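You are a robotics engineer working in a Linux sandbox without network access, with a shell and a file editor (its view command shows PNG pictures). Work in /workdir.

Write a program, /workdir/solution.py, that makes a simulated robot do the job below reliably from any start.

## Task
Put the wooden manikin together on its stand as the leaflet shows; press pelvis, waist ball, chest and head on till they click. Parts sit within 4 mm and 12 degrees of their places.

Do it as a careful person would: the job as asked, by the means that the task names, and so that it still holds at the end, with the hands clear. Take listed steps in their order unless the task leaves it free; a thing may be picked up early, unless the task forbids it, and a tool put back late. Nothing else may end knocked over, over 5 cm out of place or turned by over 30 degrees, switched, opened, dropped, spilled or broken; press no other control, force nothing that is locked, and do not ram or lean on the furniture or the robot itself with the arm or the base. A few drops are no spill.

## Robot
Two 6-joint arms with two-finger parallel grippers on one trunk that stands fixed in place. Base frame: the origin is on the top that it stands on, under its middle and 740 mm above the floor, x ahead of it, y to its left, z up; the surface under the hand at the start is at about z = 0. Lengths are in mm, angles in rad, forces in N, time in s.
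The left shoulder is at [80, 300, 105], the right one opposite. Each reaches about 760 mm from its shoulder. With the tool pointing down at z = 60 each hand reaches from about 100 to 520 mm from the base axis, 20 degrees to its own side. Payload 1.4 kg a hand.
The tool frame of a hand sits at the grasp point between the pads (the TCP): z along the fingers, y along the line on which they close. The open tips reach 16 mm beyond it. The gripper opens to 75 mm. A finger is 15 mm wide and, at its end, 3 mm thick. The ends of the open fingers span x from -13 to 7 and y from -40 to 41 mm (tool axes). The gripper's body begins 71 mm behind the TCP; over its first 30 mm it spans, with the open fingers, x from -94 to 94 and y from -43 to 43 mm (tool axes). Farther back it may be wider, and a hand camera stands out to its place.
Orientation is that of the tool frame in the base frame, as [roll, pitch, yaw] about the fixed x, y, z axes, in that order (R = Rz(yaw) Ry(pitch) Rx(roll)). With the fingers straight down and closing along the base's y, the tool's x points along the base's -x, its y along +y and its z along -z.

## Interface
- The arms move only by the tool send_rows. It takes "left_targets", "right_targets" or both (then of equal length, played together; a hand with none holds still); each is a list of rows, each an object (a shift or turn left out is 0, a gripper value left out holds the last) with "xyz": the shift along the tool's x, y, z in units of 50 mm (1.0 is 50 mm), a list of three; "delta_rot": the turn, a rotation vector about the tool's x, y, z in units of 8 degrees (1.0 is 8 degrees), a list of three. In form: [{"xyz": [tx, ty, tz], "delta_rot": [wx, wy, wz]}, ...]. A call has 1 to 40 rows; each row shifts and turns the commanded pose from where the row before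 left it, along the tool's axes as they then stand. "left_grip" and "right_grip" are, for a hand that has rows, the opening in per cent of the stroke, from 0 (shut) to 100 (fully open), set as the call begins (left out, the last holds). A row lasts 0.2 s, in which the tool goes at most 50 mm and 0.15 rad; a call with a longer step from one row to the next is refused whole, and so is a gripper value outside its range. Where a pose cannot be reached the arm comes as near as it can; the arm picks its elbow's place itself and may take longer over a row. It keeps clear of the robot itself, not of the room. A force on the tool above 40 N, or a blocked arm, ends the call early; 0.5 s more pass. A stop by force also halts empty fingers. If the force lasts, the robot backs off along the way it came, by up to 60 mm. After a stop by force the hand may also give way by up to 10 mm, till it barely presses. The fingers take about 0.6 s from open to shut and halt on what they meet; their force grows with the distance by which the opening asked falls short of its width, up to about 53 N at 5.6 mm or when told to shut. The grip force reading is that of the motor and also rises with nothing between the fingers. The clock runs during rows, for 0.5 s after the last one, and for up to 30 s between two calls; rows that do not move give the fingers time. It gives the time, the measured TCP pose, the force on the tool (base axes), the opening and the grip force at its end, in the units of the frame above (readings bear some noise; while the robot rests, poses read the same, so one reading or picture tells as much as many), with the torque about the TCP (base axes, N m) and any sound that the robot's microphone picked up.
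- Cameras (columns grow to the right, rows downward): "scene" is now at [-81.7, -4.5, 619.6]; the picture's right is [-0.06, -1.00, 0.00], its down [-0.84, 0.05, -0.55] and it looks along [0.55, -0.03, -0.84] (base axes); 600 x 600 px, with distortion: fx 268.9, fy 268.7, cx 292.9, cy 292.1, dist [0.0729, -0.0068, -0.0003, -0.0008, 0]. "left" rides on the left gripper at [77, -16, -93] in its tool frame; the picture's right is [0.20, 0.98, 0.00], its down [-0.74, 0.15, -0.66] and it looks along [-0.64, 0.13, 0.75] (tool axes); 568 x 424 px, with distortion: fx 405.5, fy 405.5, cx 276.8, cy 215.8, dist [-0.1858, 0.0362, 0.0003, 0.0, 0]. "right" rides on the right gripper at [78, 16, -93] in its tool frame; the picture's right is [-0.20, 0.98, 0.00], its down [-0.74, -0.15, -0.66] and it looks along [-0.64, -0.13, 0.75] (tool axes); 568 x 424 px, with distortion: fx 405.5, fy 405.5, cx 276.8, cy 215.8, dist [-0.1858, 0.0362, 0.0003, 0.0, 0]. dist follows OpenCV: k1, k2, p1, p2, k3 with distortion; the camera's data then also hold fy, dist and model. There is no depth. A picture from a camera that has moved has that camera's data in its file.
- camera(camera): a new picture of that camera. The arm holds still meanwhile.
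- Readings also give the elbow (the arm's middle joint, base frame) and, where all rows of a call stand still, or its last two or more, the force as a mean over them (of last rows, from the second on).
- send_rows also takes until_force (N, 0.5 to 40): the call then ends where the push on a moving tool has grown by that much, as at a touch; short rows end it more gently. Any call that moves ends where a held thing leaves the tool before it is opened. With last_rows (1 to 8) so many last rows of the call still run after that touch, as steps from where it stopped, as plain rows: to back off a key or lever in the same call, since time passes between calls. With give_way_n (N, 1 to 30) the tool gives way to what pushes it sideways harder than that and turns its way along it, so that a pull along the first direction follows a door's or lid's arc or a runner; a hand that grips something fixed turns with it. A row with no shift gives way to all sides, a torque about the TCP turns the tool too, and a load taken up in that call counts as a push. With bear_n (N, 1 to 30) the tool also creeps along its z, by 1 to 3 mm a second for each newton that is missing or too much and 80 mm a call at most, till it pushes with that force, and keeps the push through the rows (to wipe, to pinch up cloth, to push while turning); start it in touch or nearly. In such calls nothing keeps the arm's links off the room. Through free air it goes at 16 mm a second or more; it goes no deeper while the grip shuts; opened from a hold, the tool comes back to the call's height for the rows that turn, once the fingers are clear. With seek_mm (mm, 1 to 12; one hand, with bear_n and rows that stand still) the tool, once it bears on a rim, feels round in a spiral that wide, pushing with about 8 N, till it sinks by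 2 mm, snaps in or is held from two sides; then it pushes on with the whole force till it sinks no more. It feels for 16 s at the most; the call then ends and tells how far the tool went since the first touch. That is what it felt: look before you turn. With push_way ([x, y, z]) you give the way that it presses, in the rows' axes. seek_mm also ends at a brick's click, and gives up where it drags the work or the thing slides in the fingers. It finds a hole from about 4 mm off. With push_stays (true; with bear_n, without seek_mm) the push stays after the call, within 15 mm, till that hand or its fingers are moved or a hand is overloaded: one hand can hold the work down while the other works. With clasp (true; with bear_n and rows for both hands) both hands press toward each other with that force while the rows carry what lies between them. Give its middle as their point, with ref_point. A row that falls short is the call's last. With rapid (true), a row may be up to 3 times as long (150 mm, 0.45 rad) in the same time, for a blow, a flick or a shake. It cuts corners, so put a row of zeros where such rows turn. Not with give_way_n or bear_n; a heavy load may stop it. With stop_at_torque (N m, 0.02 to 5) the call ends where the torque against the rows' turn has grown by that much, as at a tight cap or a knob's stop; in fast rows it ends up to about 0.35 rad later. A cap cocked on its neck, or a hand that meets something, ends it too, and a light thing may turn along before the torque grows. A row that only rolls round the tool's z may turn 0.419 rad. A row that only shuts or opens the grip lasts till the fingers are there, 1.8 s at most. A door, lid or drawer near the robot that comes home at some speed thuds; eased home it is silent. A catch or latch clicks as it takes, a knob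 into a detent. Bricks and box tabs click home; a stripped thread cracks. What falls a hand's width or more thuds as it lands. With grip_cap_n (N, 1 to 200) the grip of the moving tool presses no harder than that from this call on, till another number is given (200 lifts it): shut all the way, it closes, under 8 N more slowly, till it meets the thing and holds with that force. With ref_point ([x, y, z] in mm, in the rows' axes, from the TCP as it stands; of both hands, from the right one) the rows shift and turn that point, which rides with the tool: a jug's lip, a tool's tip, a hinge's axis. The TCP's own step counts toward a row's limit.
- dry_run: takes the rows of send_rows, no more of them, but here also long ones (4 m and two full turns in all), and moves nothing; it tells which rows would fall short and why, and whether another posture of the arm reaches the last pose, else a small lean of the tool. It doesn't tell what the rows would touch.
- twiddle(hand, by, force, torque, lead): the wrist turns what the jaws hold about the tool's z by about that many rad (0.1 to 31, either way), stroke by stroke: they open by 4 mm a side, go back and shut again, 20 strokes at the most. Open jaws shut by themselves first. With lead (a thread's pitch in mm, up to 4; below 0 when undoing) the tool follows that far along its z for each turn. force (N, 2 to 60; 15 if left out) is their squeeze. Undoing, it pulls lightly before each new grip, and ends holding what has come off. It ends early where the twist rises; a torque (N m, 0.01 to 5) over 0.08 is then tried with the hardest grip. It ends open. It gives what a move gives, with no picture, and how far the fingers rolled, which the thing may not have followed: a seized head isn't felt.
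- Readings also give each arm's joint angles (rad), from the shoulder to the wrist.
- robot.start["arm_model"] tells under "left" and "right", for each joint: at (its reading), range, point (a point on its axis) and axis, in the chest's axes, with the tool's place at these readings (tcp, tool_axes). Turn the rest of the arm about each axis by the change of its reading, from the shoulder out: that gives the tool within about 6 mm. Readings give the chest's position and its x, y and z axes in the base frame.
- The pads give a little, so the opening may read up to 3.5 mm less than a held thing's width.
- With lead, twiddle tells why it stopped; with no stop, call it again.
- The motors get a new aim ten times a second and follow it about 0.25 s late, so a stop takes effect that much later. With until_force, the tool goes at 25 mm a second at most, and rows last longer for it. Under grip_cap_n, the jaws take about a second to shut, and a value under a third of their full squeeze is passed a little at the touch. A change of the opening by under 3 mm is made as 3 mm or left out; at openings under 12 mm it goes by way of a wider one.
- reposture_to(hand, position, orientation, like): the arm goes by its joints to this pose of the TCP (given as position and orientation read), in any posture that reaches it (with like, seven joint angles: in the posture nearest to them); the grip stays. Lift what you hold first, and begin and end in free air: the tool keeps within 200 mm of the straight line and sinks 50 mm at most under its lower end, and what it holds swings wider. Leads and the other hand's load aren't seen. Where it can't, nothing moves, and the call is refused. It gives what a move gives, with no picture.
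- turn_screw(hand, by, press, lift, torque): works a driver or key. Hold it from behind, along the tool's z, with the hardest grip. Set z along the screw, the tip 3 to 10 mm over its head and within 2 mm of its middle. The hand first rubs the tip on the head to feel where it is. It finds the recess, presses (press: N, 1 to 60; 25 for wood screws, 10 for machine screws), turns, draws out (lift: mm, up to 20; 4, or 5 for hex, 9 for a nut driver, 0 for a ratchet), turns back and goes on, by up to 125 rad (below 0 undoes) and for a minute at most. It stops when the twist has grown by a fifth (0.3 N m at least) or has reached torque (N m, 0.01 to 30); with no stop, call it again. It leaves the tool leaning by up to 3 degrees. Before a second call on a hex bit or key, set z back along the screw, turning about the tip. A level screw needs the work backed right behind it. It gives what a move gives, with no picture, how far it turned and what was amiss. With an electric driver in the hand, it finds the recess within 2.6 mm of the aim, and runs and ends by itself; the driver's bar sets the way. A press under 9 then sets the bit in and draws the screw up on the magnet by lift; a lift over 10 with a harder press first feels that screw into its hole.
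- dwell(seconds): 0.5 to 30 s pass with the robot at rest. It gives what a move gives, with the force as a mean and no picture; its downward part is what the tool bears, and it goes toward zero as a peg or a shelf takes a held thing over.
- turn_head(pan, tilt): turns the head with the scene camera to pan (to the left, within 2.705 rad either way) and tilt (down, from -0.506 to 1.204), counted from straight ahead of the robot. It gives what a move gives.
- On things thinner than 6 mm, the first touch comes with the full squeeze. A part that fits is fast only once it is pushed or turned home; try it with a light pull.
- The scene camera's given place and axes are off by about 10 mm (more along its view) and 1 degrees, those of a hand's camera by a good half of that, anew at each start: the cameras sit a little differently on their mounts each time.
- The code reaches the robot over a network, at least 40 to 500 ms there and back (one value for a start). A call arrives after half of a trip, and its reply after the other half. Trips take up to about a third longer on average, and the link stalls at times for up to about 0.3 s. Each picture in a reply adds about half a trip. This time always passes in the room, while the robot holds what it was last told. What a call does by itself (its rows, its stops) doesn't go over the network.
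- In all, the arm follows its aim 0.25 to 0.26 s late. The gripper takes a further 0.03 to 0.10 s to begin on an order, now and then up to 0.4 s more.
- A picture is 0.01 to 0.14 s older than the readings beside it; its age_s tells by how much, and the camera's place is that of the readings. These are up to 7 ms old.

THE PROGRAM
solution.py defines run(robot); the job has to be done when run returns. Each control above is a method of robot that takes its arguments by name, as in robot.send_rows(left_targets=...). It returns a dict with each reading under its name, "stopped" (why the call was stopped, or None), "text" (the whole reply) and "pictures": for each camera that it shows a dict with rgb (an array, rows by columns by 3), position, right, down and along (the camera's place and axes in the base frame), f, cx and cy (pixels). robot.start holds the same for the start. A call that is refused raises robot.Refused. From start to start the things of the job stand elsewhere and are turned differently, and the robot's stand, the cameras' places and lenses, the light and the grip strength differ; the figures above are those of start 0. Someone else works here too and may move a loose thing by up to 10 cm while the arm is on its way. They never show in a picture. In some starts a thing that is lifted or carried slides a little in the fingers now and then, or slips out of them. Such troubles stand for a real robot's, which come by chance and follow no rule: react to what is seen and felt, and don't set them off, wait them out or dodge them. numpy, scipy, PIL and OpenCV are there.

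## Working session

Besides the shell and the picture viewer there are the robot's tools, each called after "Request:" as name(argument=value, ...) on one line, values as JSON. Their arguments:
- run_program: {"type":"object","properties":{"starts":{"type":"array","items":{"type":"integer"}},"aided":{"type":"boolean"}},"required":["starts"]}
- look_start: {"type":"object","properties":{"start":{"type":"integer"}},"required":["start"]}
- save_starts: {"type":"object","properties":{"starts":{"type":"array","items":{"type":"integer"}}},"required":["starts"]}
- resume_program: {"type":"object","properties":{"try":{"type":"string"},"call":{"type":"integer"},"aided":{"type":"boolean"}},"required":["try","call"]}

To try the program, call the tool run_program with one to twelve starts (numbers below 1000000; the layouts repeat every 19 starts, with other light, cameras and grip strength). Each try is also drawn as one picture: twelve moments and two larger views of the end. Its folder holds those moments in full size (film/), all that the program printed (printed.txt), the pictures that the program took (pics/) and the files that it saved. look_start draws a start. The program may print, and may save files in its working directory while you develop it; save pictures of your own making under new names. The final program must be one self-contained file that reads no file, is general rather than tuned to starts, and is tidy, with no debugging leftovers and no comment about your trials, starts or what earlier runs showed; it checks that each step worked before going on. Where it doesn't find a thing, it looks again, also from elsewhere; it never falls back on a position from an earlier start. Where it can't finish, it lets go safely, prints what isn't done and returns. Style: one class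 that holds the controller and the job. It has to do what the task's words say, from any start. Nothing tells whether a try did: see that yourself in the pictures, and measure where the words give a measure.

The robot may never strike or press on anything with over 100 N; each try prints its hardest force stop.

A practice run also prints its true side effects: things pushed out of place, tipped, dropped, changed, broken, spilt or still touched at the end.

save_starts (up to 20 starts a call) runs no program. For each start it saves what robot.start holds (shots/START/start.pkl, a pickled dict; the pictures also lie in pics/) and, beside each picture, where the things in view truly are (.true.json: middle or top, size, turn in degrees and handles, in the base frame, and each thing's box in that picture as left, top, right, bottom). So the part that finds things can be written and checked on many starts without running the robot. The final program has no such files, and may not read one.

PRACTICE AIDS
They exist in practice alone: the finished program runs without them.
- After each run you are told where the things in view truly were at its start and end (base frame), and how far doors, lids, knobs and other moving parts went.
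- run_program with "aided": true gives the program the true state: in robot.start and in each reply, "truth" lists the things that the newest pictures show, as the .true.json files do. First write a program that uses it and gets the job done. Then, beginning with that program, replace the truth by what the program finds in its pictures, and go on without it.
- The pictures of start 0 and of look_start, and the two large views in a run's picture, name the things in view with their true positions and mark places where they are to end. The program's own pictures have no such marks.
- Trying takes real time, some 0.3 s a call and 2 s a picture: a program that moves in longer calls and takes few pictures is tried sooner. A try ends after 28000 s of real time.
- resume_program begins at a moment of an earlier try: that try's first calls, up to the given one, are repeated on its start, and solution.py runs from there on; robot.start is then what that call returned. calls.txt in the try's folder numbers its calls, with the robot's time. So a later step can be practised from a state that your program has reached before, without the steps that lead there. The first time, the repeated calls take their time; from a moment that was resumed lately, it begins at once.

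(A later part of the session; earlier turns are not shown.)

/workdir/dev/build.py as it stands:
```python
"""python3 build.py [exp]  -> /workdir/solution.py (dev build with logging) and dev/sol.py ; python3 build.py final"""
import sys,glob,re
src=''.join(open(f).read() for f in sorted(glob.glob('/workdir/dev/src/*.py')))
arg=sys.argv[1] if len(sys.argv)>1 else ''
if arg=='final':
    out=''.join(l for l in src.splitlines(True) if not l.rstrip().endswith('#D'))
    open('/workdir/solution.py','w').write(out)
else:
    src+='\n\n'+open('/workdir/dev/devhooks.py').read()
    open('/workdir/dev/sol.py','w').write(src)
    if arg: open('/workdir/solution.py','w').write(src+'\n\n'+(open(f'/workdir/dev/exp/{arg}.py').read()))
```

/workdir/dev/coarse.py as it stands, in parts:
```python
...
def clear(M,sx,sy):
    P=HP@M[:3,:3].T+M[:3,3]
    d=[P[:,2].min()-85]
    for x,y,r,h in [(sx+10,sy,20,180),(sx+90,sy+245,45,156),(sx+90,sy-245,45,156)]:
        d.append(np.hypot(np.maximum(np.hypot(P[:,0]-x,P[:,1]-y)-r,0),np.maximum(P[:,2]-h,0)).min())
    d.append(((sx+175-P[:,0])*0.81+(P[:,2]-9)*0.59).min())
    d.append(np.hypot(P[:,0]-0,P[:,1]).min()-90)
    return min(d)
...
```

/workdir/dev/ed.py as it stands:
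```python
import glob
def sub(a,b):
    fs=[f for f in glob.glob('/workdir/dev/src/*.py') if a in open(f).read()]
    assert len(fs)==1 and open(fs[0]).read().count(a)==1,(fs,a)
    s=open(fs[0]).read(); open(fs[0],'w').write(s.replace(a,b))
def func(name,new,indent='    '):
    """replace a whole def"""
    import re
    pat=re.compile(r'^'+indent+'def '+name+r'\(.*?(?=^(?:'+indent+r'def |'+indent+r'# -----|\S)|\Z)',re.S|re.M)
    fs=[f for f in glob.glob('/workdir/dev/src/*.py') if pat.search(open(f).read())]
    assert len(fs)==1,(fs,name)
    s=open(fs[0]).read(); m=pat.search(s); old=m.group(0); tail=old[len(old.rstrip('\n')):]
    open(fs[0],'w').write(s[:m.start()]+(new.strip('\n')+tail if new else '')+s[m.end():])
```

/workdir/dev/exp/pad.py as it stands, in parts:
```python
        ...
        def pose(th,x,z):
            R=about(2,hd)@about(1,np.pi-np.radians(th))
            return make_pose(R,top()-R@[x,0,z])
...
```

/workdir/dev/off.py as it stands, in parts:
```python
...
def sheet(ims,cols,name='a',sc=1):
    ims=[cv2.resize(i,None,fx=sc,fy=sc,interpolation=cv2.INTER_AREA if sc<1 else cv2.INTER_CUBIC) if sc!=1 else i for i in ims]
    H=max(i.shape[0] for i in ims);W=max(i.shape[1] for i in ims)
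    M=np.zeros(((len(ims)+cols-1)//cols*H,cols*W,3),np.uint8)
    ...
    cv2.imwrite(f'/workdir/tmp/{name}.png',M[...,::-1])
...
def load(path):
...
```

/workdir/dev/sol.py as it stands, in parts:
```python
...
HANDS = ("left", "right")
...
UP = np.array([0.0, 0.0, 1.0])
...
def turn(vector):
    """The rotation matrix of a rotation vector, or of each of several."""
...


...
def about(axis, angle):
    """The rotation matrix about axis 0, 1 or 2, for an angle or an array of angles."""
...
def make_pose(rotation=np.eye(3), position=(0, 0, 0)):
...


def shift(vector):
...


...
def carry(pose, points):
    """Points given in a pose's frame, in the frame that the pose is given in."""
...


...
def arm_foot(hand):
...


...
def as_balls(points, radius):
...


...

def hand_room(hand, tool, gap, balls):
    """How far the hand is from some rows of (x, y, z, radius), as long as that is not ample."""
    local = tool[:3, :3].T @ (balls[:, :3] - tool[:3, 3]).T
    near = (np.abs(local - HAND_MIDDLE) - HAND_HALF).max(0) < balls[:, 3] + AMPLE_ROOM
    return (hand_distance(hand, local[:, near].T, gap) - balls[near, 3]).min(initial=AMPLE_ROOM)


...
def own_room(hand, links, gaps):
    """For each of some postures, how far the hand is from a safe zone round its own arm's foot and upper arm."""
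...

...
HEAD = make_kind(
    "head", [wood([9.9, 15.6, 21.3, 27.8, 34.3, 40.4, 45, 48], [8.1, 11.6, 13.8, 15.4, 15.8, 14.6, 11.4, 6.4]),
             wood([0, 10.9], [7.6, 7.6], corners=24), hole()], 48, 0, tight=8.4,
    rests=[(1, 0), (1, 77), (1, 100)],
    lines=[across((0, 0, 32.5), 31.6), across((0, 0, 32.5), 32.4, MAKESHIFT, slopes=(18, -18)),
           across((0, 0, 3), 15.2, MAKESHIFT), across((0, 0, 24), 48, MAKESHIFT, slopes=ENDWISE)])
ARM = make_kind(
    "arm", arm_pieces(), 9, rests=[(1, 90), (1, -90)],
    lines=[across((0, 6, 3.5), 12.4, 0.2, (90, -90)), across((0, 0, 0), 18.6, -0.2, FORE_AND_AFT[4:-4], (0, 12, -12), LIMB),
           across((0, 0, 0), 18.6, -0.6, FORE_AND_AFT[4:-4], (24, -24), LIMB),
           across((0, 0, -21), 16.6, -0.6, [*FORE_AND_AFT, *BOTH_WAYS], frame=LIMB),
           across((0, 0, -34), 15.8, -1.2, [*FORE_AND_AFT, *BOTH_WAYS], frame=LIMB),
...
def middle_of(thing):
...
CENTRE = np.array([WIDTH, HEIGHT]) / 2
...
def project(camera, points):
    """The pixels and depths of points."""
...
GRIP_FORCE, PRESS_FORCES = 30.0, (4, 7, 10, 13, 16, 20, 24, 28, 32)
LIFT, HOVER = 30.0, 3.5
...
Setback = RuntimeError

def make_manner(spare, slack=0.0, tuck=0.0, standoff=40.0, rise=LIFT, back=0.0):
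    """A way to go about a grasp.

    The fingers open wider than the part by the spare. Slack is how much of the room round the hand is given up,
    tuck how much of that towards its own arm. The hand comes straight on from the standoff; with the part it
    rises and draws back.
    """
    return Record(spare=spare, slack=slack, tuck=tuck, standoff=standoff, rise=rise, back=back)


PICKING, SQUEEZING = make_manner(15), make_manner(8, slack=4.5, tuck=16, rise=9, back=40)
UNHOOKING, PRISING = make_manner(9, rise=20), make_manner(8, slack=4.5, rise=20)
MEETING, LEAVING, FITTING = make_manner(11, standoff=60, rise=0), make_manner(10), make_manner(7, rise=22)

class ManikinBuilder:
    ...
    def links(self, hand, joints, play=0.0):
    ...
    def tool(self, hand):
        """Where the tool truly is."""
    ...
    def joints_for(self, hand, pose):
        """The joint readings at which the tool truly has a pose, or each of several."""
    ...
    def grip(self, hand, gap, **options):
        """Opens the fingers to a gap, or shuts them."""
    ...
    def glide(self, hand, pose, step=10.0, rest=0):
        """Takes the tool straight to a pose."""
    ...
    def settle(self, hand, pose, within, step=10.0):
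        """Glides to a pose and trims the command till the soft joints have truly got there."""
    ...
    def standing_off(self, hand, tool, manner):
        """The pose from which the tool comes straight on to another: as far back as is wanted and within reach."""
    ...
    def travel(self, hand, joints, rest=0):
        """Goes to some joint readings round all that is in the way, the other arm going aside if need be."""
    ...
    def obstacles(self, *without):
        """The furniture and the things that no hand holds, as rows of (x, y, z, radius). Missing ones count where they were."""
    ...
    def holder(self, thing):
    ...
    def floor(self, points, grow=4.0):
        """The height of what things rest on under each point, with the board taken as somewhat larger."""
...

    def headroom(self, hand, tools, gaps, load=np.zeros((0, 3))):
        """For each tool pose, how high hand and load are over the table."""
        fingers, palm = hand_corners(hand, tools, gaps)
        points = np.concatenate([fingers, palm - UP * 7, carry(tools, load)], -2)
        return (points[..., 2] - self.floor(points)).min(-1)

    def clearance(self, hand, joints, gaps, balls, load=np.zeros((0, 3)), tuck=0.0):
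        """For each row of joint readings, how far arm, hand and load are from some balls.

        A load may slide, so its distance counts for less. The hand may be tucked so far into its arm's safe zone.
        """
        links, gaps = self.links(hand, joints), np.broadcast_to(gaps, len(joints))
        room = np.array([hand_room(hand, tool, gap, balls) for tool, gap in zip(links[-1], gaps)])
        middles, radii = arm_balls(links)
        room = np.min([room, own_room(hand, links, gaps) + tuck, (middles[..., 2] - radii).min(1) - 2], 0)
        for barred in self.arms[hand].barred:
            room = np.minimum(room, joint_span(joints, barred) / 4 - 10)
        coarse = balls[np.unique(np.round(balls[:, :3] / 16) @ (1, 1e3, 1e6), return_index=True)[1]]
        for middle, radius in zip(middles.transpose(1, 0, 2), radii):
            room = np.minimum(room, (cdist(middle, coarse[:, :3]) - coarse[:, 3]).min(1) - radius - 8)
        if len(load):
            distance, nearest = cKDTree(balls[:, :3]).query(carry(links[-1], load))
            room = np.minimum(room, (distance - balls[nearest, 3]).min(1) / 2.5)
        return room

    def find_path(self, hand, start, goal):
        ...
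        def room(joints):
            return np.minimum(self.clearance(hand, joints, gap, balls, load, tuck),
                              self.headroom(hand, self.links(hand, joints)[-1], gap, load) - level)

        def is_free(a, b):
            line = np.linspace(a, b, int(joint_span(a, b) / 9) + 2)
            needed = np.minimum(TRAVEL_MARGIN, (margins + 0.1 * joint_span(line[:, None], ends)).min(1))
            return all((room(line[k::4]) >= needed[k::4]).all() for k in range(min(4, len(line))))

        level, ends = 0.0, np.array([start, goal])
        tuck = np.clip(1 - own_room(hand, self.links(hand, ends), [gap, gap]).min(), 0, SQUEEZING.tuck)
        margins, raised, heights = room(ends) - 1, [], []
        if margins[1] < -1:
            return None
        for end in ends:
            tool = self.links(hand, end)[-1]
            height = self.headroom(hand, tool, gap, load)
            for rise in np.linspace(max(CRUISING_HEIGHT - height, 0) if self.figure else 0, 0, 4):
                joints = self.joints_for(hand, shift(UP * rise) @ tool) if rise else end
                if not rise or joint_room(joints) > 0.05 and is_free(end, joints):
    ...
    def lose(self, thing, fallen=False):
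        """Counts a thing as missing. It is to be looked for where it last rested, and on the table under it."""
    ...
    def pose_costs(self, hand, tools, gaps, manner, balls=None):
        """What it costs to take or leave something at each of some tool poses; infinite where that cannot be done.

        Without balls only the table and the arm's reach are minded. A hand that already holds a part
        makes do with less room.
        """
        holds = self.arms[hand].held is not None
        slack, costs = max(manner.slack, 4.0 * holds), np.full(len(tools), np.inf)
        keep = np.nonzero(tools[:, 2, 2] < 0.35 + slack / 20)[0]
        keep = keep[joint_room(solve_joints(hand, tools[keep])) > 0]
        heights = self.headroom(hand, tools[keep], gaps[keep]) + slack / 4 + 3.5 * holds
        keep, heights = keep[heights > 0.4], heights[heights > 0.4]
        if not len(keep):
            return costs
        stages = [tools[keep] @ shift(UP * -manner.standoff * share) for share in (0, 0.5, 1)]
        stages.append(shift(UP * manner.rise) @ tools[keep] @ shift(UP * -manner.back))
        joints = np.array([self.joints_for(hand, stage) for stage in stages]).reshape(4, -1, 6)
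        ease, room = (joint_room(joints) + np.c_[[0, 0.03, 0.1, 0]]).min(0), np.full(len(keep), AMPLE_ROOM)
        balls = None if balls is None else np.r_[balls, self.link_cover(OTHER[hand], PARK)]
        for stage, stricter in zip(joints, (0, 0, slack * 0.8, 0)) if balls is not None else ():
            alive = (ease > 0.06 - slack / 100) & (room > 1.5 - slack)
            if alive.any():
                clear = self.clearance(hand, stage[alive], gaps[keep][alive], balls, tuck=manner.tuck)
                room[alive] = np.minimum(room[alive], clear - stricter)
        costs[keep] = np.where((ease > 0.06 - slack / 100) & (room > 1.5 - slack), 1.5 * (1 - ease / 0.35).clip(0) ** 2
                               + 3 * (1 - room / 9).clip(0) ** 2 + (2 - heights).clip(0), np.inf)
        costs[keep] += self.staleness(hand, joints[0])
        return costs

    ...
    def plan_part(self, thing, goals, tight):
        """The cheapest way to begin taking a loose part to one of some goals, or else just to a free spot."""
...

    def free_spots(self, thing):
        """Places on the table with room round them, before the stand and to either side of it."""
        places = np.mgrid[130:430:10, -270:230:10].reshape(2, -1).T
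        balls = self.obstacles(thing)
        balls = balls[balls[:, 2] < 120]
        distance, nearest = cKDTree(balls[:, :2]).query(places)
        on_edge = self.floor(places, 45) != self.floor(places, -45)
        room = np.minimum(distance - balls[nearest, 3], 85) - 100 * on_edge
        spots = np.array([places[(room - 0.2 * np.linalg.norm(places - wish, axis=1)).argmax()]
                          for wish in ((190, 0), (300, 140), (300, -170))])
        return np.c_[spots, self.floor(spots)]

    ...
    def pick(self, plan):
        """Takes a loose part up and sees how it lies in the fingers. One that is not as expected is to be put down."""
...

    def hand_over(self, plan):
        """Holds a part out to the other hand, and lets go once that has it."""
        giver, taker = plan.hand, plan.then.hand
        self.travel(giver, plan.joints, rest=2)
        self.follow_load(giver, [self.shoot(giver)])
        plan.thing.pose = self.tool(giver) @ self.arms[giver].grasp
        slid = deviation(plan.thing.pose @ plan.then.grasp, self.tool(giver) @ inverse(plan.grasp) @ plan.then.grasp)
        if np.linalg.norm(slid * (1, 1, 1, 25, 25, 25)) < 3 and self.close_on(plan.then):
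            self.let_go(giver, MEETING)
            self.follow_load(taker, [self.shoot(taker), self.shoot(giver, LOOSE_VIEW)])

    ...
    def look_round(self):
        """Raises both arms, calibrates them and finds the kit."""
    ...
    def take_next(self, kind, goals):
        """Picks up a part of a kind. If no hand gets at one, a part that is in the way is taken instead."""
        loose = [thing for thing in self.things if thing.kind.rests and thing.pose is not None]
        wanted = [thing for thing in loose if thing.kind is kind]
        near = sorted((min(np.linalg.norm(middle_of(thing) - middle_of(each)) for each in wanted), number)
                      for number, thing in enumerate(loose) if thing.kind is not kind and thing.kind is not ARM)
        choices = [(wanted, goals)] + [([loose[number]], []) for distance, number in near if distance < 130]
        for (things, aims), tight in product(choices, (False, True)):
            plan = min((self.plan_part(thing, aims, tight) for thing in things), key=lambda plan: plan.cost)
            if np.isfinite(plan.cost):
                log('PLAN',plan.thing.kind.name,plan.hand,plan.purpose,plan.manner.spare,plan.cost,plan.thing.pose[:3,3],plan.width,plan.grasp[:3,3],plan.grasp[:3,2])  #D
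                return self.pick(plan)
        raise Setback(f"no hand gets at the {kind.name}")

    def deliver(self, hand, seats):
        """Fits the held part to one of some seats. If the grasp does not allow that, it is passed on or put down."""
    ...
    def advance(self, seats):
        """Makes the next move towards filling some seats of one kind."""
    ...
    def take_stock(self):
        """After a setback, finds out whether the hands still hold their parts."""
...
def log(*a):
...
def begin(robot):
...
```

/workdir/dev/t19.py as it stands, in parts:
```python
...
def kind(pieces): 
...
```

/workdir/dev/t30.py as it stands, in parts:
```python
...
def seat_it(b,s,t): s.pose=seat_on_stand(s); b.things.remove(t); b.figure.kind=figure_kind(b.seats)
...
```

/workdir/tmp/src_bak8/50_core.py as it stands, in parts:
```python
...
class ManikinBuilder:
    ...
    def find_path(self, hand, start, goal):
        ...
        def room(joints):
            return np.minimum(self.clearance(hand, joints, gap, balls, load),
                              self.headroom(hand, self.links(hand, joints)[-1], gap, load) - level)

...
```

```bash
cd /workdir/dev; cat > t49.py <<'EOF'
from off import *
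b,V=load('/workdir/tmp/lay_2.pkl')
t=next(t for t in b.things if t.kind is HEAD); print(t.pose, middle_of(t), b.board)
im=np.full((600,600,3),255,np.uint8); f=lambda p:(int(300-(p[1]+270)*2.5),int(300-(p[0]-120)*2.5))
cv2.polylines(im,[np.array([f(carry(b.board,(x*250,y*310,0))) for x,y in((1,1),(1,-1),(-1,-1),(-1,1))])],True,(0,0,0))
cv2.circle(im,f((60,-300)),int(35*2.5),(0,0,0))
for t in b.things:
    for p in carry(t.pose,t.kind.skin): cv2.circle(im,f(p),1,(200,100,0))
t=next(t for t in b.things if t.kind is HEAD)
ims=[im]
import glob
b,V=load(sorted(glob.glob('/workdir/runs/044_start21/v_survey.pkl'))[-1])
W=sorted([v for v in V if (np.abs(project(v.pose,middle_of(t)[None])[0][0]-CENTRE)<CENTRE).all()],key=lambda v:np.linalg.norm(v.pose[:3,3]-middle_of(t)))
ims+=[W[0].rgb]
sheet(ims,2)
EOF
./r t49.py; cat src/60_seeing.py | sed -n 175,369p
```

```text
[[  -0.21   -0.79   -0.57  133.6 ]
 [   0.15   -0.61    0.78 -286.82]
 [  -0.96    0.08    0.25    7.58]
 [   0.      0.      0.      1.  ]] [ 119.9  -268.12   13.6 ] [[  1.     0.01   0.   395.42]
 [ -0.01   1.     0.    11.63]
 [  0.     0.     1.     0.  ]
 [  0.     0.     0.     1.  ]]
        """Views of the table and the leaflet from high above, with each hand in turn."""
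        views = []
        for hand in HANDS:
            for joints in SURVEY[hand]:
                with suppress(Setback):
                    self.travel(hand, joints, rest=3)
                    views.append(self.shoot(hand))
            self.travel(hand, PARK)
        return views

    def calibrate(self, views):
        """Finds the errors of both arms and cameras from the spots that the views share. Gives those spots."""
        for hand, arm in self.arms.items():
            mine = [view for view in views if view.hand == hand]
            mounts = np.array([inverse(view.read_tool) @ view.given for view in mine])
            arm.mount = make_pose(Rotation.from_matrix(mounts[:, :3, :3]).mean().as_matrix(), mounts[:, :3, 3].mean(0))
            arm.white = white_of(mine)
        tracks = feature_tracks(views)
        self.fit(views, [], [100] * 3 + [30] * 2 + [12] * 2 + [5] * 2 + [2.5] * 2 + [1.5] * 3, tracks)
        for view in views:
            self.develop(view)
        log('calib',len(tracks.view),self.last_cal)  #D
        return tracks

    def find_kit(self, views, tracks):
        """Finds the posts with the hanging arms and the stand, and levels the calibration by them."""
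        xs, ys, masks = np.arange(150, 600, 4.0), np.arange(-520, 440, 4.0), [view.open for view in views]
        columns = wood_volume(views, masks, make_grid(xs, ys, np.arange(30, 135, 10.0))).mean(2)
        best = 0.0
        for yaw in np.arange(-0.3, 0.31, 0.02):
            offsets = np.outer([229, -229, 256, -256], about(2, yaw)[:2, 1]) / 4
            both = sum(np.sqrt(ndimage.shift(columns, -offset, order=1) + 0.01) for offset in offsets)
            if both.max() > best:
                i, j = np.unravel_index(both.argmax(), both.shape)
                best, between = both.max(), make_pose(about(2, yaw), (xs[i], ys[j], BOARD_TOP))
        posts = [make_thing(POST, between @ make_pose(about(2, half), (0, y, 0))) for y, half in ((229, 0), (-229, np.pi))]
        hanging = [make_thing(ARM, post.pose @ shift(UP * POST.height) @ ARM_DROOP) for post in posts]
        stand = make_thing(STAND, make_pose(between[:3, :3], find_disc(views, carry(between, (-90, 0, 0)))))
        self.things = [stand, *posts, *hanging]
        self.fit(views, [expect(thing, (10, 10, 0.03, 0.05)) for thing in self.things], [12, 12, 8, 8, 5, 3, 2])
        log('kit',[(t.kind.name,t.pose[:3,3],round(t.support,2)) for t in self.things])  #D
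        for thing in (stand, *posts):
            expect(thing, (20, 0.1, 0.001, 0.1), upright(thing.pose, BOARD_TOP))
        for thing in hanging:
            expect(thing, (20, 20, 0.1, 0.1))
        self.fit(views, self.things, [4, 3, 3, 2, 1.5, 1.5], tracks)
        log('kit',self.last_cal,[(t.kind.name,t.pose[:3,3],round(t.support,2)) for t in self.things])  #D
        for hand in HANDS: log(self.arms[hand].errors*np.r_[1,1,1,[57.3]*9,1,1,1,57.3,57.3])  #D
        if min(thing.support for thing in self.things) < STILL_THERE:
            raise Setback("the stand and the posts are not made out")
        self.figure = stand
        left, right = (post.pose[:2, 3] for post in posts)
        self.board = make_pose(about(2, np.arctan2(*((left - right) * (-1, 1)))), (*(left + right) / 2, 0)) @ shift((35, -5, 0))

    def furnish(self):
        """Covers mast, leaflet, pins, walls and whatever may stand to the sides of the kit with balls."""
        y, z = np.mgrid[-LEAFLET_HALF:LEAFLET_HALF + 1:20, 0:LEAFLET_TOP:16].reshape(2, -1)
        balls = [as_balls(np.c_[LEAFLET_FOOT + LEAFLET_LEAN * z + 12, y, z], 18),
                 as_balls(np.pad(BOARD_PINS, (0, 1))[:-1] + UP * (BOARD_TOP + 3), 2)]
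        for wall in (np.mgrid[-480:280:70, -720:-719, 30:600:70], np.mgrid[345:346, -650:660:70, 30:500:70]):
            balls.append(as_balls(wall.reshape(3, -1).T, 70))
        ys = np.concatenate([carry(inverse(self.board) @ thing.pose, thing.kind.rough_skin)[:, 1] for thing in self.things
                             if thing.pose is not None])
        for side, (beyond, radius) in product((1, -1), ((22, 22), (52, 22), (70, 40), (125, 40), (180, 40))):
            edge, x = max(BOARD_HALF[1] + 50, (side * ys).max() + 3), np.arange(-280, 120, 0.8 * radius)
            balls.append(as_balls(np.c_[x, 0 * x + side * (edge + beyond), 0 * x + radius], radius))
        balls = np.concatenate(balls)
        self.furniture = np.r_[MAST, np.c_[carry(self.board, balls[:, :3]), balls[:, 3]]]

    def missing(self):
        return [thing for thing in self.things if thing.pose is None]

    def missing_kinds(self):
        return list({thing.kind.name: thing.kind for thing in self.missing()}.values())

    def find_loose(self, views, middle, half):
        """Looks for the missing things on a patch of the table. Gives the places of wood that was not made out."""
        grid = make_grid(*(np.arange(a, b, VOXEL) for a, b in zip((*middle - half, 1), (*middle + half, 90))))
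        places, z = grid[:, :, :1], grid[0, 0, :, 2]
        x, y, _ = np.moveaxis(carry(inverse(self.board), places), -1, 0)
        alive = (z > self.floor(places) + 2) & ((np.abs(y) > LEAFLET_HALF) | (x < LEAFLET_FOOT + LEAFLET_LEAN * z - 12))
        likely = np.interp(np.abs(y[..., 0]), BOARD_HALF[1] + np.array([60, 110]), (1, 0.2))
        volume, masks = np.zeros(alive.shape, np.float32), [view.open for view in views]
        unclear, explained = [], [thing for thing in self.things if thing.pose is not None]
        for _ in range(25):
            if explained:
                placed = [(piece, thing.pose) for thing in explained for piece in thing.kind.pieces if piece.stuff != "black"]
                masks = [mask * (1 - covered_by(view.prior, placed, 3)) for view, mask in zip(views, masks)]
                volume[alive] = wood_volume(views, masks, grid[alive])
                alive, explained = volume > 0.1, []
            mass = ndimage.gaussian_filter(np.maximum(volume - 0.4, 0).sum(2), 2) * likely
            if mass.max() < 0.3 or not self.missing():
                break
            spot = grid[np.unravel_index(mass.argmax(), mass.shape)][0]
            best = self.identify(nearest_views(views, spot + UP * 20, 7), self.guess_poses(volume, grid[0, 0, 0], spot))
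            log('  blob',spot[:2],float(mass.max()),best.kind.name,float(best.support),best.seen)  #D
            if best.support > FOUND:
                explained = [next(thing for thing in self.missing() if thing.kind is best.kind)]
                explained[0].pose = best.pose
            else:
                likely *= np.linalg.norm(grid[:, :, 0] - spot, axis=-1) > (20 if best.support > DOUBTFUL else 35)
                unclear += [spot] * int(best.support > DOUBTFUL)
        return unclear

    def search(self):
        """Takes new views round the next clue and looks in them for the missing things."""
        def is_near(pose, distance):
            return pose is not None and np.linalg.norm(pose[:2, 3] - spot[:2]) < distance

        spot, views = self.clues.pop(0), []
        self.searched.append(spot[:2])
        for _ in range(6):
            with suppress(Setback):
                hand, joints = self.plan_viewing(np.r_[spot[:2], max(spot[2], 30)], views)
                self.travel(hand, joints, rest=3)
                views.append(self.shoot(hand, LOOSE_VIEW))
        log('search',spot,len(views)); self.keep_survey(views,f"search{_LOG['calls']}")  #D
        if len(views) < 3:
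            return
        if self.figure.pose is None:
            self.find_figure(views, spot)
        elif is_near(self.figure.pose, 160):
            self.recheck(views, self.figure)
        if self.figure.pose is None:
            return
        self.check_figure(views)
        for thing in self.things:
            if thing.kind.rests and is_near(thing.pose, 130) and not self.holder(thing):
                self.recheck(views, thing)
        for thing in self.missing():
            if is_near(thing.haunt, 130):
                self.find_at_haunt(views, thing)
        unclear = self.find_loose(views, spot[:2], np.array([140, 140]))
        self.clues[:0] = [place for place in unclear if cdist([place[:2]], self.searched).min() > 50][:1]

    def find_at_haunt(self, views, thing):
        """Looks for a missing thing where it last rested. On a peg or a socket it may have been left askew."""
        expect(thing, (3, 3, 0.1, 0.1), thing.haunt)
        perched = not self.on_table(thing)
        steps = self.chance.normal((0, 0, 6, 0, 0, 0), (2.5, 2.5, 3, 0.1, 0.1, 0.1), (40 * perched, 6))
        self.refit(views, [thing], [thing.haunt, *(nudge(thing.haunt, step) for step in steps)])
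        self.refit(views, [thing], [thing.pose])
        log('  haunt',thing.kind.name,thing.support,thing.seen,deviation(thing.pose,thing.haunt)*[1,1,1,57,57,57])  #D
        if thing.support < (FOUND - 0.08 if perched else CERTAIN):
            thing.pose = None

    def find_figure(self, views, near):
        figure = expect(self.figure, (4, 0.5, 0.003, 0.15), shift(find_disc(views, near)))
        self.refit(views, [figure], figure.pose @ make_pose(about(2, np.radians([0, 15, -15, 30, -30, 50, -50, 70, -70]))))
        log('figure',figure.pose[:3,3],figure.support)  #D
        if figure.support < STILL_THERE:
            figure.pose = None

    def identify(self, views, guesses):
        """The best of some guesses, or a better thing at its place in any way that it can rest."""
        best = self.best_fit(views, guesses)
        place = np.r_[middle_of(best)[:2], self.floor(middle_of(best), 0)]
        kinds = [] if best.support < DOUBTFUL else [best.kind] if best.support > CERTAIN else self.missing_kinds()
        return self.best_fit(views, [best] + [make_thing(kind, resting(kind, rotation, place)) for kind in kinds
                                              for rest in kind.rests for rotation in headings(kind, rest, 12)])

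    def best_fit(self, views, guesses):
        """Of some things that are guessed to rest at about the same place, the one that fits best."""
        def evidence(thing):
            points = carry(thing.pose, thing.kind.rough_skin)
            sunk, afloat = -(points[:, 2] - self.floor(points, -4)).min(), (points[:, 2] - self.floor(points)).min()
            thing.support -= 0.05 * max(sunk - 2, afloat - 4, 0)
            return (thing.support - 0.45) * thing.seen if thing.support > 0.45 else thing.support - 1

        for thing in guesses:
            self.fit(views, [expect(thing, (5, 2, 0.1, 0.3))], [8, 5, 3])
        guesses = sorted(guesses, key=evidence)[-4:]
        for thing in guesses:
            self.fit(views, [expect(thing, (5, 3, 0.2, 0.3))], [5, 3, 2, 1.5])
        return max(guesses, key=evidence)

    def guess_poses(self, volume, origin, spot):
        """Things of the missing kinds in the resting poses near a spot that best fill a volume of wood."""
        places = spot + np.c_[np.mgrid[-7:8, -7:8].reshape(2, -1).T * VOXEL, np.zeros(225)]
        places[:, 2] = self.floor(places, 0)
        guesses = []
        for kind in self.missing_kinds():
            core = kind.core[::len(kind.core) // 120 + 1]
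            for rest in kind.rests:
                scored = []
                for rotation in headings(kind, rest, 24):
                    offset = -np.r_[(core @ rotation.T)[:, :2].mean(0), (kind.points @ rotation[2]).min()]
                    cells = (places[:, None] + core @ rotation.T + offset - origin) / VOXEL
                    filling = ndimage.map_coordinates(volume, cells.transpose(2, 0, 1), order=0).mean(1)
                    scored.append((filling.max(), make_pose(rotation, places[filling.argmax()] + offset)))
                scored.sort(key=lambda row: -row[0])
                turned = [row for row in scored if np.linalg.norm(deviation(row[1], scored[0][1])[3:]) > 1.25]
                guesses += [((filling - 0.3) * len(kind.core) ** 0.3, make_thing(kind, pose))
                            for filling, pose in scored[:1] + turned[:1]]
        return [thing for _, thing in sorted(guesses, key=lambda row: -row[0])[:12]]
```

View /workdir/tmp/a.png

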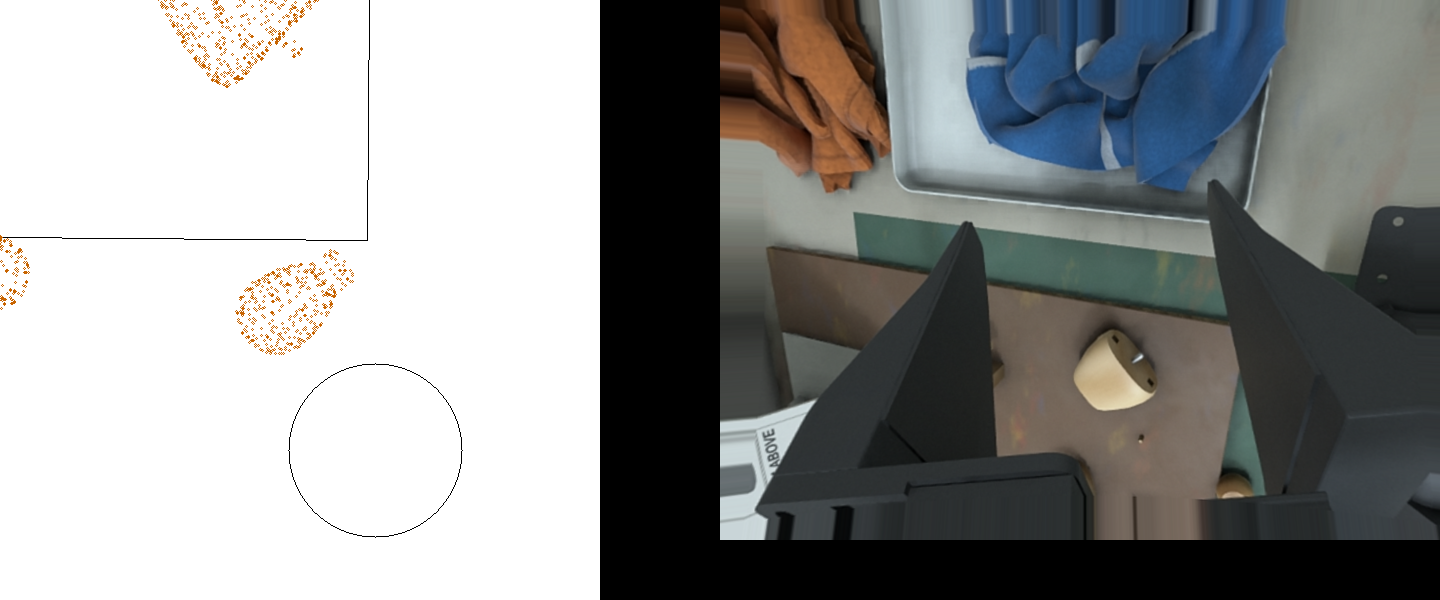

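```bash
cd /workdir/dev; sed -n 1,174p src/60_seeing.py | awk '/def recheck/,0'
```

```text
    def recheck(self, views, thing):
        """Fits a thing anew. A loose one counts as missing if the views show that it is gone."""
        loose = not self.holder(thing)
        stands = loose and thing.pose[2, 2] > 0.997 and thing.kind is not ARM
        pose = upright(thing.pose, thing.pose[2, 3]) if stands else thing.pose
        free = loose and self.on_table(thing)
        if free:
            expect(thing, (1.8, 1.0, 0.015 if stands else 0.05, 0.1), pose)
        else:
            expect(thing, (0.6, 0.8, 0.012, 0.02) if loose else (1.8, 1.8, 0.05, 0.1), pose)
        self.refit(views, [thing], [pose, *shift(about(2, np.arange(6 * free) * np.pi / 3)[..., 0] * 7) @ pose], FOUND + 0.05)
        log('recheck',thing.kind.name,deviation(thing.pose,pose)*[1,1,1,57,57,57],thing.support,thing.seen); self.snap('re',views[:2],[thing])  #D
        if thing.seen < 25 or thing.support < STILL_THERE and not loose:
            thing.pose = pose
        elif thing.support < STILL_THERE:
            self.lose(thing)

    def emptied_seats(self, views):
        """The filled seats on which some views that are fitted to the figure show no part, less those that a click locks."""
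        figure, filled = self.figure, [seat for seat in self.seats if seat.pose is not None]
        parts = [expect(make_thing(seat.kind, figure.pose @ seat.pose), (3, 1, 0.05, 0.05)) for seat in filled]
        things, self.things = self.things, [thing for thing in self.things if thing is not figure] + parts
        self.fit([Record(**{**vars(view), "prior": view.pose}) for view in views], parts, [10, 6, 4, 2.5, 1.5])
        self.things = things
        log('  seats',[(s.name,p.seen,round(float(p.support),2)) for s,p in zip(filled,parts) if p.seen>20 and p.support<0.3]); self.last_seats=[(s.name,p.seen,p.support) for s,p in zip(filled,parts)]  #D
        return [seat for number, (seat, part) in enumerate(zip(filled, parts)) if part.seen > 50 and part.support < GONE
                and (seat.kind is ARM or not any(later.fast and later.kind.tight for later in filled[number:]))]

    def check_figure(self, views):
        """Counts the parts that have come off the figure as missing again."""
        for seat in self.emptied_seats(views)[::-1]:
            seat.fast = False
            if not any(above.under is seat and above.pose is not None for above in self.seats):
                self.things.append(make_thing(seat.kind, self.figure.pose @ seat.pose))
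                self.lose(self.things[-1])
                seat.pose = None
                self.figure.kind = figure_kind(self.seats)

    def lose(self, thing, fallen=False):
        """Counts a thing as missing. It is to be looked for where it last rested, and on the table under it."""
        thing.haunt = thing.haunt if fallen else thing.pose
        rest, below = carry(thing.haunt, thing.kind.middle), middle_of(thing) * (1, 1, 0)
        if thing is self.figure or np.linalg.norm(rest - below) < 60:
            self.clues[:0] = [below]
        else:
            self.clues[:0] = [below, rest] if fallen else [rest, below]
        thing.pose, self.searched = None, []

    # ------------------------------------------------------------ finding the kit

    def survey(self):
```

```bash
cd /workdir/dev; cat > e1.py <<'EOF'
from ed import *
sub('''def make_manner(spare, slack=0.0, tuck=0.0, standoff=40.0, rise=LIFT, back=0.0):''','''def make_manner(spare, slack=0.0, standoff=40.0, rise=LIFT, back=0.0):''')
sub('''Slack is how much of the room round the hand is given up,
    tuck how much of that towards its own arm. The hand comes straight on from the standoff; with the part it
    rises and draws back.''','''Slack is how much of the room round the hand is given up.
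    The hand comes straight on from the standoff; with the part it rises and draws back.''')
sub('slack=slack, tuck=tuck, standoff','slack=slack, standoff')
sub('slack=4.5, tuck=16, rise=9','slack=4.5, rise=9')
sub('''UNHOOKING, PRISING = make_manner(9, rise=20), make_manner(8, slack=4.5, rise=20)''','''UNHOOKING, PRISING = make_manner(9, rise=20), make_manner(8, slack=4.5, rise=20)
PUSHING, PUSH_LENGTH = make_manner(0, slack=2, rise=0), 60.0''')
sub('''load=np.zeros((0, 3)), tuck=0.0):''','''load=np.zeros((0, 3))):''')
sub(''' The hand may be tucked so far into its arm's safe zone.''','')
sub('own_room(hand, links, gaps) + tuck,','own_room(hand, links, gaps),')
sub('gap, balls, load, tuck),','gap, balls, load),')
sub('''        tuck = np.clip(1 - own_room(hand, self.links(hand, ends), [gap, gap]).min(), 0, SQUEEZING.tuck)
''','')
sub(', balls, tuck=manner.tuck)',', balls)')
sub('''    def free_spots(self, thing):''','''    def plan_push(self, thing):
        """How shut fingers can push a part along the table to where it has more room."""
        middle, points = middle_of(thing), carry(thing.pose, thing.kind.rough_skin)
        balls = self.obstacles(thing)
        around = np.r_[balls, as_balls([arm_foot(hand) * (1, 1, 0) for hand in HANDS], 60)]
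        best = Record(cost=np.inf)
        for way in about(2, np.arange(24) * np.pi / 12)[..., 0]:
            track = points + np.outer(np.linspace(0, PUSH_LENGTH - 10, 6), way)[:, None]
            rooms = [(cdist(stage, around[:, :3]) - around[:, 3]).min() for stage in track]
            if min(rooms) < min(rooms[0], 3) - 1 or (track[..., 2] - self.floor(track, -3)).min() < -3:
                continue
            tips = middle - np.outer(self.chance.uniform(0, 18, 600) + ((middle - points) @ way).max(), way)
            tips += np.outer(self.chance.uniform(-5, 5, 600), np.cross(way, UP))
            tips[:, 2] = points[:, 2].min() + self.chance.uniform(4, 12, 600)
            leans = turn(self.chance.normal(0, (0.4, 0.4, 0), (600, 3)))
            tools = make_pose(leans @ about(2, self.chance.uniform(0, 7, 600)) @ about(1, np.pi), tips) @ shift(UP * -16)
            for hand in HANDS:
                costs = self.pose_costs(hand, tools, np.zeros(600), PUSHING, self.obstacles()) - min(rooms[-1], 40) / 5
                for share in (0.5, 1):
                    costs += self.pose_costs(hand, shift(way * PUSH_LENGTH * share) @ tools, np.zeros(600), PUSHING, balls)
                if costs.min() < best.cost:
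                    best = Record(cost=costs.min(), hand=hand, thing=thing, tool=tools[costs.argmin()], way=way)
        return best

    def free_spots(self, thing):''')
sub('''    def hand_over(self, plan):''','''    def push(self, plan):
        """Pushes a part slowly along the table. Where it has got to is then to be looked for."""
        hand, part = plan.hand, plan.thing
        self.arms[hand].tried.append(self.joints_for(hand, plan.tool))
        self.grip(hand, 0, grip_cap_n=GRIP_FORCE)
        self.travel(hand, self.joints_for(hand, self.standing_off(hand, plan.tool, PUSHING)), rest=2)
        self.settle(hand, plan.tool, 1.6, step=6)
        self.glide(hand, shift(plan.way * PUSH_LENGTH) @ plan.tool, step=2.5, rest=2)
        self.glide(hand, self.standing_off(hand, shift(plan.way * (PUSH_LENGTH - 8)) @ plan.tool, PUSHING))
        part.pose = shift(plan.way * (PUSH_LENGTH - 15)) @ part.pose
        self.lose(part)

    def hand_over(self, plan):''')
sub('''If no hand gets at one, a part that is in the way is taken instead."""''','''If no hand gets at one, what is in its way is taken away or it is pushed clear."""''')
sub('''if thing.kind is not kind and thing.kind is not ARM)''','''if thing.kind not in (kind, ARM) and thing.stopovers < 2)'''.replace('thing.kind not in (kind, ARM)','thing.kind.name not in (kind.name, ARM.name)'))
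sub('''        raise Setback(f"no hand gets at the {kind.name}")''','''        for plan in map(self.plan_push, filter(self.on_table, wanted)):
            if np.isfinite(plan.cost):
                log('PLAN push',plan.hand,plan.cost,plan.way,plan.tool[:3,3],plan.tool[:3,2])  #D
                return self.push(plan)
        raise Setback(f"no hand gets at the {kind.name}")''')
EOF
python3 e1.py; cat > exp/h2.py <<'EOF'
def run(robot):
    b=begin(robot)
    try:
        if b.figure is None: b.look_round()
        t=next(t for t in b.things if t.kind is HEAD)
        for _ in range(12):
            b.checkpoint()
            try:
                if t.stopovers: break
                if b.holder(t): b.deliver(b.holder(t),[])
                elif b.clues: b.advance([])
                else:
                    for tight in (False,True):
                        plan=b.plan_part(t,[],tight)
                        if np.isfinite(plan.cost): break
                    else:
                        plan=b.plan_push(t); log('PLAN push',plan.hand,plan.cost,plan.way,plan.tool[:3,3],plan.tool[:3,2]); b.push(plan); continue
                    log('PLAN',plan.hand,plan.purpose,plan.manner.spare,plan.cost,middle_of(t),plan.width,np.degrees(b.joints_for(plan.hand,t.pose@plan.grasp)))
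                    b.pick(plan)
            except Setback as e: log('SETBACK',e); b.take_stock()
    except Exception: log(_tb.format_exc()); print(_tb.format_exc()[-400:])
EOF
python3 build.py h2; cat > t50.py <<'EOF'
from t30 import *
for p in ['/workdir/tmp/lay_2.pkl','/workdir/runs/044_start21/ck_0056.pkl']:
  for alone in (0,1):
    b,_=load(p)
    if alone:
      for s in b.seats[:-1]: seat_it(b,s,next(t for t in b.things if t.kind is s.kind))
    t=next(t for t in b.things if t.kind is HEAD); t0=time.time()
    p_=b.plan_push(t); print(time.time()-t0,p_.cost)
    if np.isfinite(p_.cost):
        q=b.joints_for(p_.hand,p_.tool); print(p_.hand,p_.way,carry(p_.tool,UP*16),p_.tool[:3,2],p_.tool[:3,1],np.degrees(q),own_room(p_.hand,b.links(p_.hand,q[None]),[0]),middle_of(t))
        t.pose=shift(p_.way*45)@t.pose; print([b.plan_part(t,[],k).cost for k in(0,1)])
EOF
./r t50.py
```

```text
3.7972588539123535 3.728216558812744
right [-0.26  0.97  0.  ] [ 131.99 -299.55   11.26] [-0.48 -0.27 -0.84] [ 0.81  0.23 -0.54] [  3.78  -4.92 140.48  71.18 105.43  77.84] [0.53] [ 119.9  -268.12   13.6 ]
[inf, np.float64(16.8246598396278)]
3.7335798740386963 3.728216558812744
right [-0.26  0.97  0.  ] [ 131.99 -299.55   11.26] [-0.48 -0.27 -0.84] [ 0.81  0.23 -0.54] [  3.78  -4.92 140.48  71.18 105.43  77.84] [0.53] [ 119.9  -268.12   13.6 ]
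[inf, np.float64(17.043660773117153)]
4.792464971542358 4.052975868695537
right [-0.26  0.97  0.  ] [ 131.52 -299.91   10.63] [-0.48 -0.27 -0.84] [ 0.81  0.23 -0.54] [  3.69  -4.85 140.68  70.92 105.46  78.16] [-0.29] [ 119.41 -268.45   12.95]
[inf, np.float64(17.379171284372095)]
3.3819515705108643 4.052975868695537
right [-0.26  0.97  0.  ] [ 131.52 -299.91   10.63] [-0.48 -0.27 -0.84] [ 0.81  0.23 -0.54] [  3.69  -4.85 140.68  70.92 105.46  78.16] [-0.29] [ 119.41 -268.45   12.95]
[inf, np.float64(17.61620137780486)]
```

```bash
cd /workdir/dev; echo /workdir/runs/044_start21/ck_0056.pkl > resume.txt; ls /workdir/runs/044_start2/ck_* | head -3
```

```text
/workdir/runs/044_start2/ck_0056.pkl
/workdir/runs/044_start2/ck_0060.pkl
/workdir/runs/044_start2/ck_0066.pkl
```

Request:
resume_program(try="044_start21", call=56, aided=true)

```text
start 21: the program ran to its end; ended at 241 s after 34 calls; force stops 0; side effects: none; picture: runs/046_start21/film.png
truly, at the start (base frame, mm): manikin foot middle [263.0, 306.0, 25.0], turned 36.0 degrees; manikin shin middle [194.0, -77.0, 44.0], turned -109.0 degrees; manikin thigh middle [98.0, 47.0, 37.0], turned -147.0 degrees; manikin foot middle [411.0, 57.0, 25.0], turned -29.0 degrees; manikin shin middle [178.0, 53.0, 44.0], turned 174.0 degrees; manikin thigh middle [204.0, 167.0, 46.0], turned 156.0 degrees; manikin arm middle [375.0, 261.0, 88.0], turned 90.0 degrees; manikin arm middle [375.0, -231.0, 88.0], turned -90.0 degrees; manikin pelvis middle [287.0, -107.0, 30.0], turned -72.0 degrees; manikin waist ball middle [146.0, -149.0, 17.0], turned -18.0 degrees; manikin chest middle [256.0, -250.0, 27.0], turned -43.0 degrees; manikin head middle [135.0, -271.0, 13.0], turned -149.0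 degrees; folded orange t-shirt middle [285.0, 482.0, 31.0], turned -89.0 degrees; white tray middle [320.0, -490.0, 13.0], turned -90.0 degrees; folded orange t-shirt middle [293.0, 487.0, 10.0], turned -91.0 degrees; blue towel middle [279.0, -491.0, 27.0], its own corners [[326.0, -529.0, 7.0], [379.0, -424.0, 9.0], [221.0, -399.0, 7.0], [194.0, -583.0, 50.0]], 24% lying open
truly, at the end (base frame, mm): manikin foot middle [263.0, 306.0, 25.0], turned 36.0 degrees; manikin shin middle [194.0, -77.0, 44.0], turned -109.0 degrees; manikin thigh middle [98.0, 47.0, 37.0], turned -147.0 degrees; manikin foot middle [411.0, 57.0, 25.0], turned -29.0 degrees; manikin shin middle [178.0, 53.0, 44.0], turned 174.0 degrees; manikin thigh middle [204.0, 167.0, 46.0], turned 156.0 degrees; manikin arm middle [375.0, 261.0, 88.0], turned 90.0 degrees; manikin arm middle [375.0, -231.0, 88.0], turned -90.0 degrees; manikin pelvis middle [287.0, -107.0, 30.0], turned -72.0 degrees; manikin waist ball middle [146.0, -149.0, 17.0], turned -18.0 degrees; manikin chest middle [256.0, -250.0, 27.0], turned -43.0 degrees; manikin head middle [119.0, -240.0, 13.0], turned -119.0 degrees; blue towel middle [279.0, -491.0, 27.0], its own corners [[326.0, -529.0, 7.0], [379.0, -424.0, 9.0], [221.0, -399.0, 7.0], [194.0, -583.0, 50.0]], 24% lying open; white tray middle [320.0, -490.0, 13.0], turned -90.0 degrees; manikin stand middle [285.0, 10.0, 94.0], turned -90.0 degrees; orange painting t-shirt middle [571.0, -480.0, 35.0], its own corners (two of the hem, then the upper outer ends) [[652.0, -485.0, 2.0], [576.0, -503.0, 1.0], [555.0, -382.0, 1.0], [632.0, -553.0, 3.0]], the middle of its top edge [479.0, -427.0, 2.0], 17% lying open
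Traceback (most recent call last):
  File "solution.py", line 2376, in run
    plan=b.plan_push(t); log('PLAN push',plan.hand,plan.cost,plan.way,plan.tool[:3,3],plan.tool[:3,2]); b.push(plan); continue
                                         ^^^^^^^^^
AttributeError: 'types.SimpleNamespace' object has no attribute 'hand'
```

```bash
cd /workdir/dev; grep -v CHECK /workdir/runs/046_start21/log.txt | cut -c1-170 | head -50
```

```text
[56 0s] resumed /workdir/runs/044_start21/ck_0056.pkl 108.5 108.5 [([306.4, 415.0, 247.5], [306.5, 415.1, 247.6]), ([307.2, -415.5, 249.2], [307.5, -415.5, 249.4])]
[56 6s] PLAN push right 4.05 [-0.26  0.97  0.  ] [ 139.15 -295.59   24.  ] [-0.48 -0.27 -0.84]
[57 10s]   mv r 1 {'right_grip': 0.0, 'grip_cap_n': 30.0} at [ 294.4 -407.4  231. ] lag [-0.1 -0.4 -0.9] F [-0.7, 0.2, 0.3] gap 0.0 32.0  
[58 13s]   mv r 18  at [ 160.  -283.7   57.9] lag [1.9 1.  0.5] F [-0.3, -0.8, 0.4] gap 0.0 32.0  
[59 14s]   mv r 8  at [ 139.2 -293.6   25. ] lag [0.2 1.7 0.9] F [0.5, 0.9, 0.9] gap 0.0 32.2  
[60 15s]   mv r 2  at [ 139.1 -295.5   23.6] lag [0.2 1.  0.3] F [1.2, 1.1, 0.1] gap 0.0 32.1  
[61 20s]   mv r 29  at [ 130.6 -243.6   21. ] lag [ 7.4 -4.3 -2. ] F [1.0, -2.4, 1.7] gap 0.0 31.9  
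[62 22s]   mv r 4  at [ 145.2 -238.7   55.6] lag [ 0.8 -2.8 -1.1] F [-2.2, -1.0, -1.7] gap 0.0 31.9  
[63 26s]   mv l 26  at [131.4 -35.6 200. ] lag [1.  1.1 0.9] F [-0.7, -0.7, 0.6] gap 75.0 0.0  
[65 30s]   mv r 18  at [ 295.4 -406.   229.9] lag [ 1.1  1.1 -2.1] F [-0.1, 0.4, -0.1] gap 0.0 32.3  
[66 35s]   mv l 14  at [ 261.1 -164.4  217.8] lag [-1.8  0.5  1.3] F [-3.0, 2.1, -0.8] gap 75.0 0.1  
[68 37s]   mv r 2  at [ 295.4 -405.9  229.9] lag [ 1.1  1.2 -2.1] F [1.0, 0.8, 0.8] gap 0.0 31.7  
[69 38s]   mv r 2  at [ 295.4 -405.9  229.9] lag [ 1.1  1.2 -2.1] F [-0.3, 0.6, 0.5] gap 0.0 32.2  
[70 40s]   mv l 12  at [ 105.  -203.9  199.6] lag [ 0.5  0.2 -2.6] F [1.7, -2.7, 0.5] gap 75.0 0.1  
[72 48s]   mv l 30  at [ 221.5 -170.8  146.4] lag [-0.7  1.  -0.8] F [0.7, -1.8, 1.3] gap 75.0 0.0  
[73 48s] search [ 107.77 -224.99    0.  ] 4
[73 48s]   seats []
[73 49s] recheck waist ball [-0.16 -0.12  0.19  0.03  0.13 -0.77] 0.72 108
[73 49s]   haunt head 0.9 179 [ 0.09 -3.35  0.07  0.97 -3.04 15.96]
[73 58s] PLAN push right 5.06 [-0.87  0.5   0.  ] [ 134.41 -234.88   22.07] [-0.27 -0.57 -0.77]
[74 63s]   mv r 1 {'right_grip': 0.0, 'grip_cap_n': 30.0} at [ 295.4 -406.   229.9] lag [ 1.1  1.1 -2.1] F [0.4, 1.2, 0.9] gap 0.0 32.0  
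[75 68s]   mv l 36  at [292.9 412.2 237.8] lag [-0.7 -0.  -0.9] F [0.6, 0.1, 2.3] gap 75.0 0.1  
[76 71s]   mv r 22  at [ 146.  -210.2   53.1] lag [1.  1.8 0.1] F [0.1, -0.7, 0.3] gap 0.0 31.6  
[77 73s]   mv r 8  at [ 133.3 -233.    22.9] lag [-0.8  1.7  0.8] F [-1.1, -3.6, -0.2] gap 0.0 32.1  
[78 73s]   mv r 2  at [ 134.6 -234.4   22.3] lag [-0.2  1.5  0.7] F [-0.4, 0.5, 1.8] gap 0.0 32.9  
[79 79s]   mv r 28  at [ 101.8 -201.7   16.8] lag [19.   5.5 -4. ] F [6.5, 0.7, 3.5] gap 0.0 31.9  
[80 80s]   mv r 5  at [ 103.6 -189.    50.9] lag [ 3.  -1.7 -1.6] F [-1.1, -1.1, 0.2] gap 0.0 32.3  
[81 88s]   mv l 26  at [ 73.1  -6.1 211.7] lag [1.  0.7 1.2] F [-0.5, 0.7, 0.2] gap 75.0 0.1  
[83 92s]   mv r 23  at [ 295.4 -404.4  227.8] lag [ 1.2  2.8 -4.3] F [0.6, -0.5, -0.6] gap 0.0 32.0  
[84 99s]   mv l 39  at [200.3 -63.6 198.3] lag [-0.2  0.7 -0.4] F [-0.5, 0.9, 0.4] gap 75.0 0.0  
[86 101s]   mv r 2  at [ 295.4 -404.4  227.9] lag [ 1.2  2.8 -4.2] F [-0.1, -0.3, -1.3] gap 0.0 32.2  
[87 102s]   mv r 2  at [ 295.4 -404.4  227.9] lag [ 1.2  2.8 -4.2] F [0.8, 0.4, -1.4] gap 0.0 32.2  
[88 103s]   mv r 2  at [ 295.4 -404.4  227.9] lag [ 1.2  2.8 -4.2] F [0.2, 0.0, -0.4] gap 0.0 32.1  
[89 111s]   mv l 37  at [ 138.8 -213.3  179.2] lag [0.1 0.5 1.4] F [0.3, 1.0, 0.0] gap 75.0 0.0  
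[90 112s] search [  63.93 -210.46    0.  ] 3
[90 112s]   seats []
[90 112s] recheck waist ball [ 0.21  0.04  0.28  0.24  0.18 -0.96] 0.76 88
[90 112s]   haunt head 0.01 127 [-1.22  1.67  0.13  0.53  0.6   0.47]
[90 113s]   blob [  97.93 -230.46] 3.6 head 0.83 113
[90 124s] Traceback (most recent call last):
  File "solution.py", line 2376, in run
    plan=b.plan_push(t); log('PLAN push',plan.hand,plan.cost,plan.way,plan.tool[:3,3],plan.tool[:3,2]); b.push(plan); continue
                                         ^^^^^^^^^
AttributeError: 'types.SimpleNamespace' object has no attribute 'hand'
```

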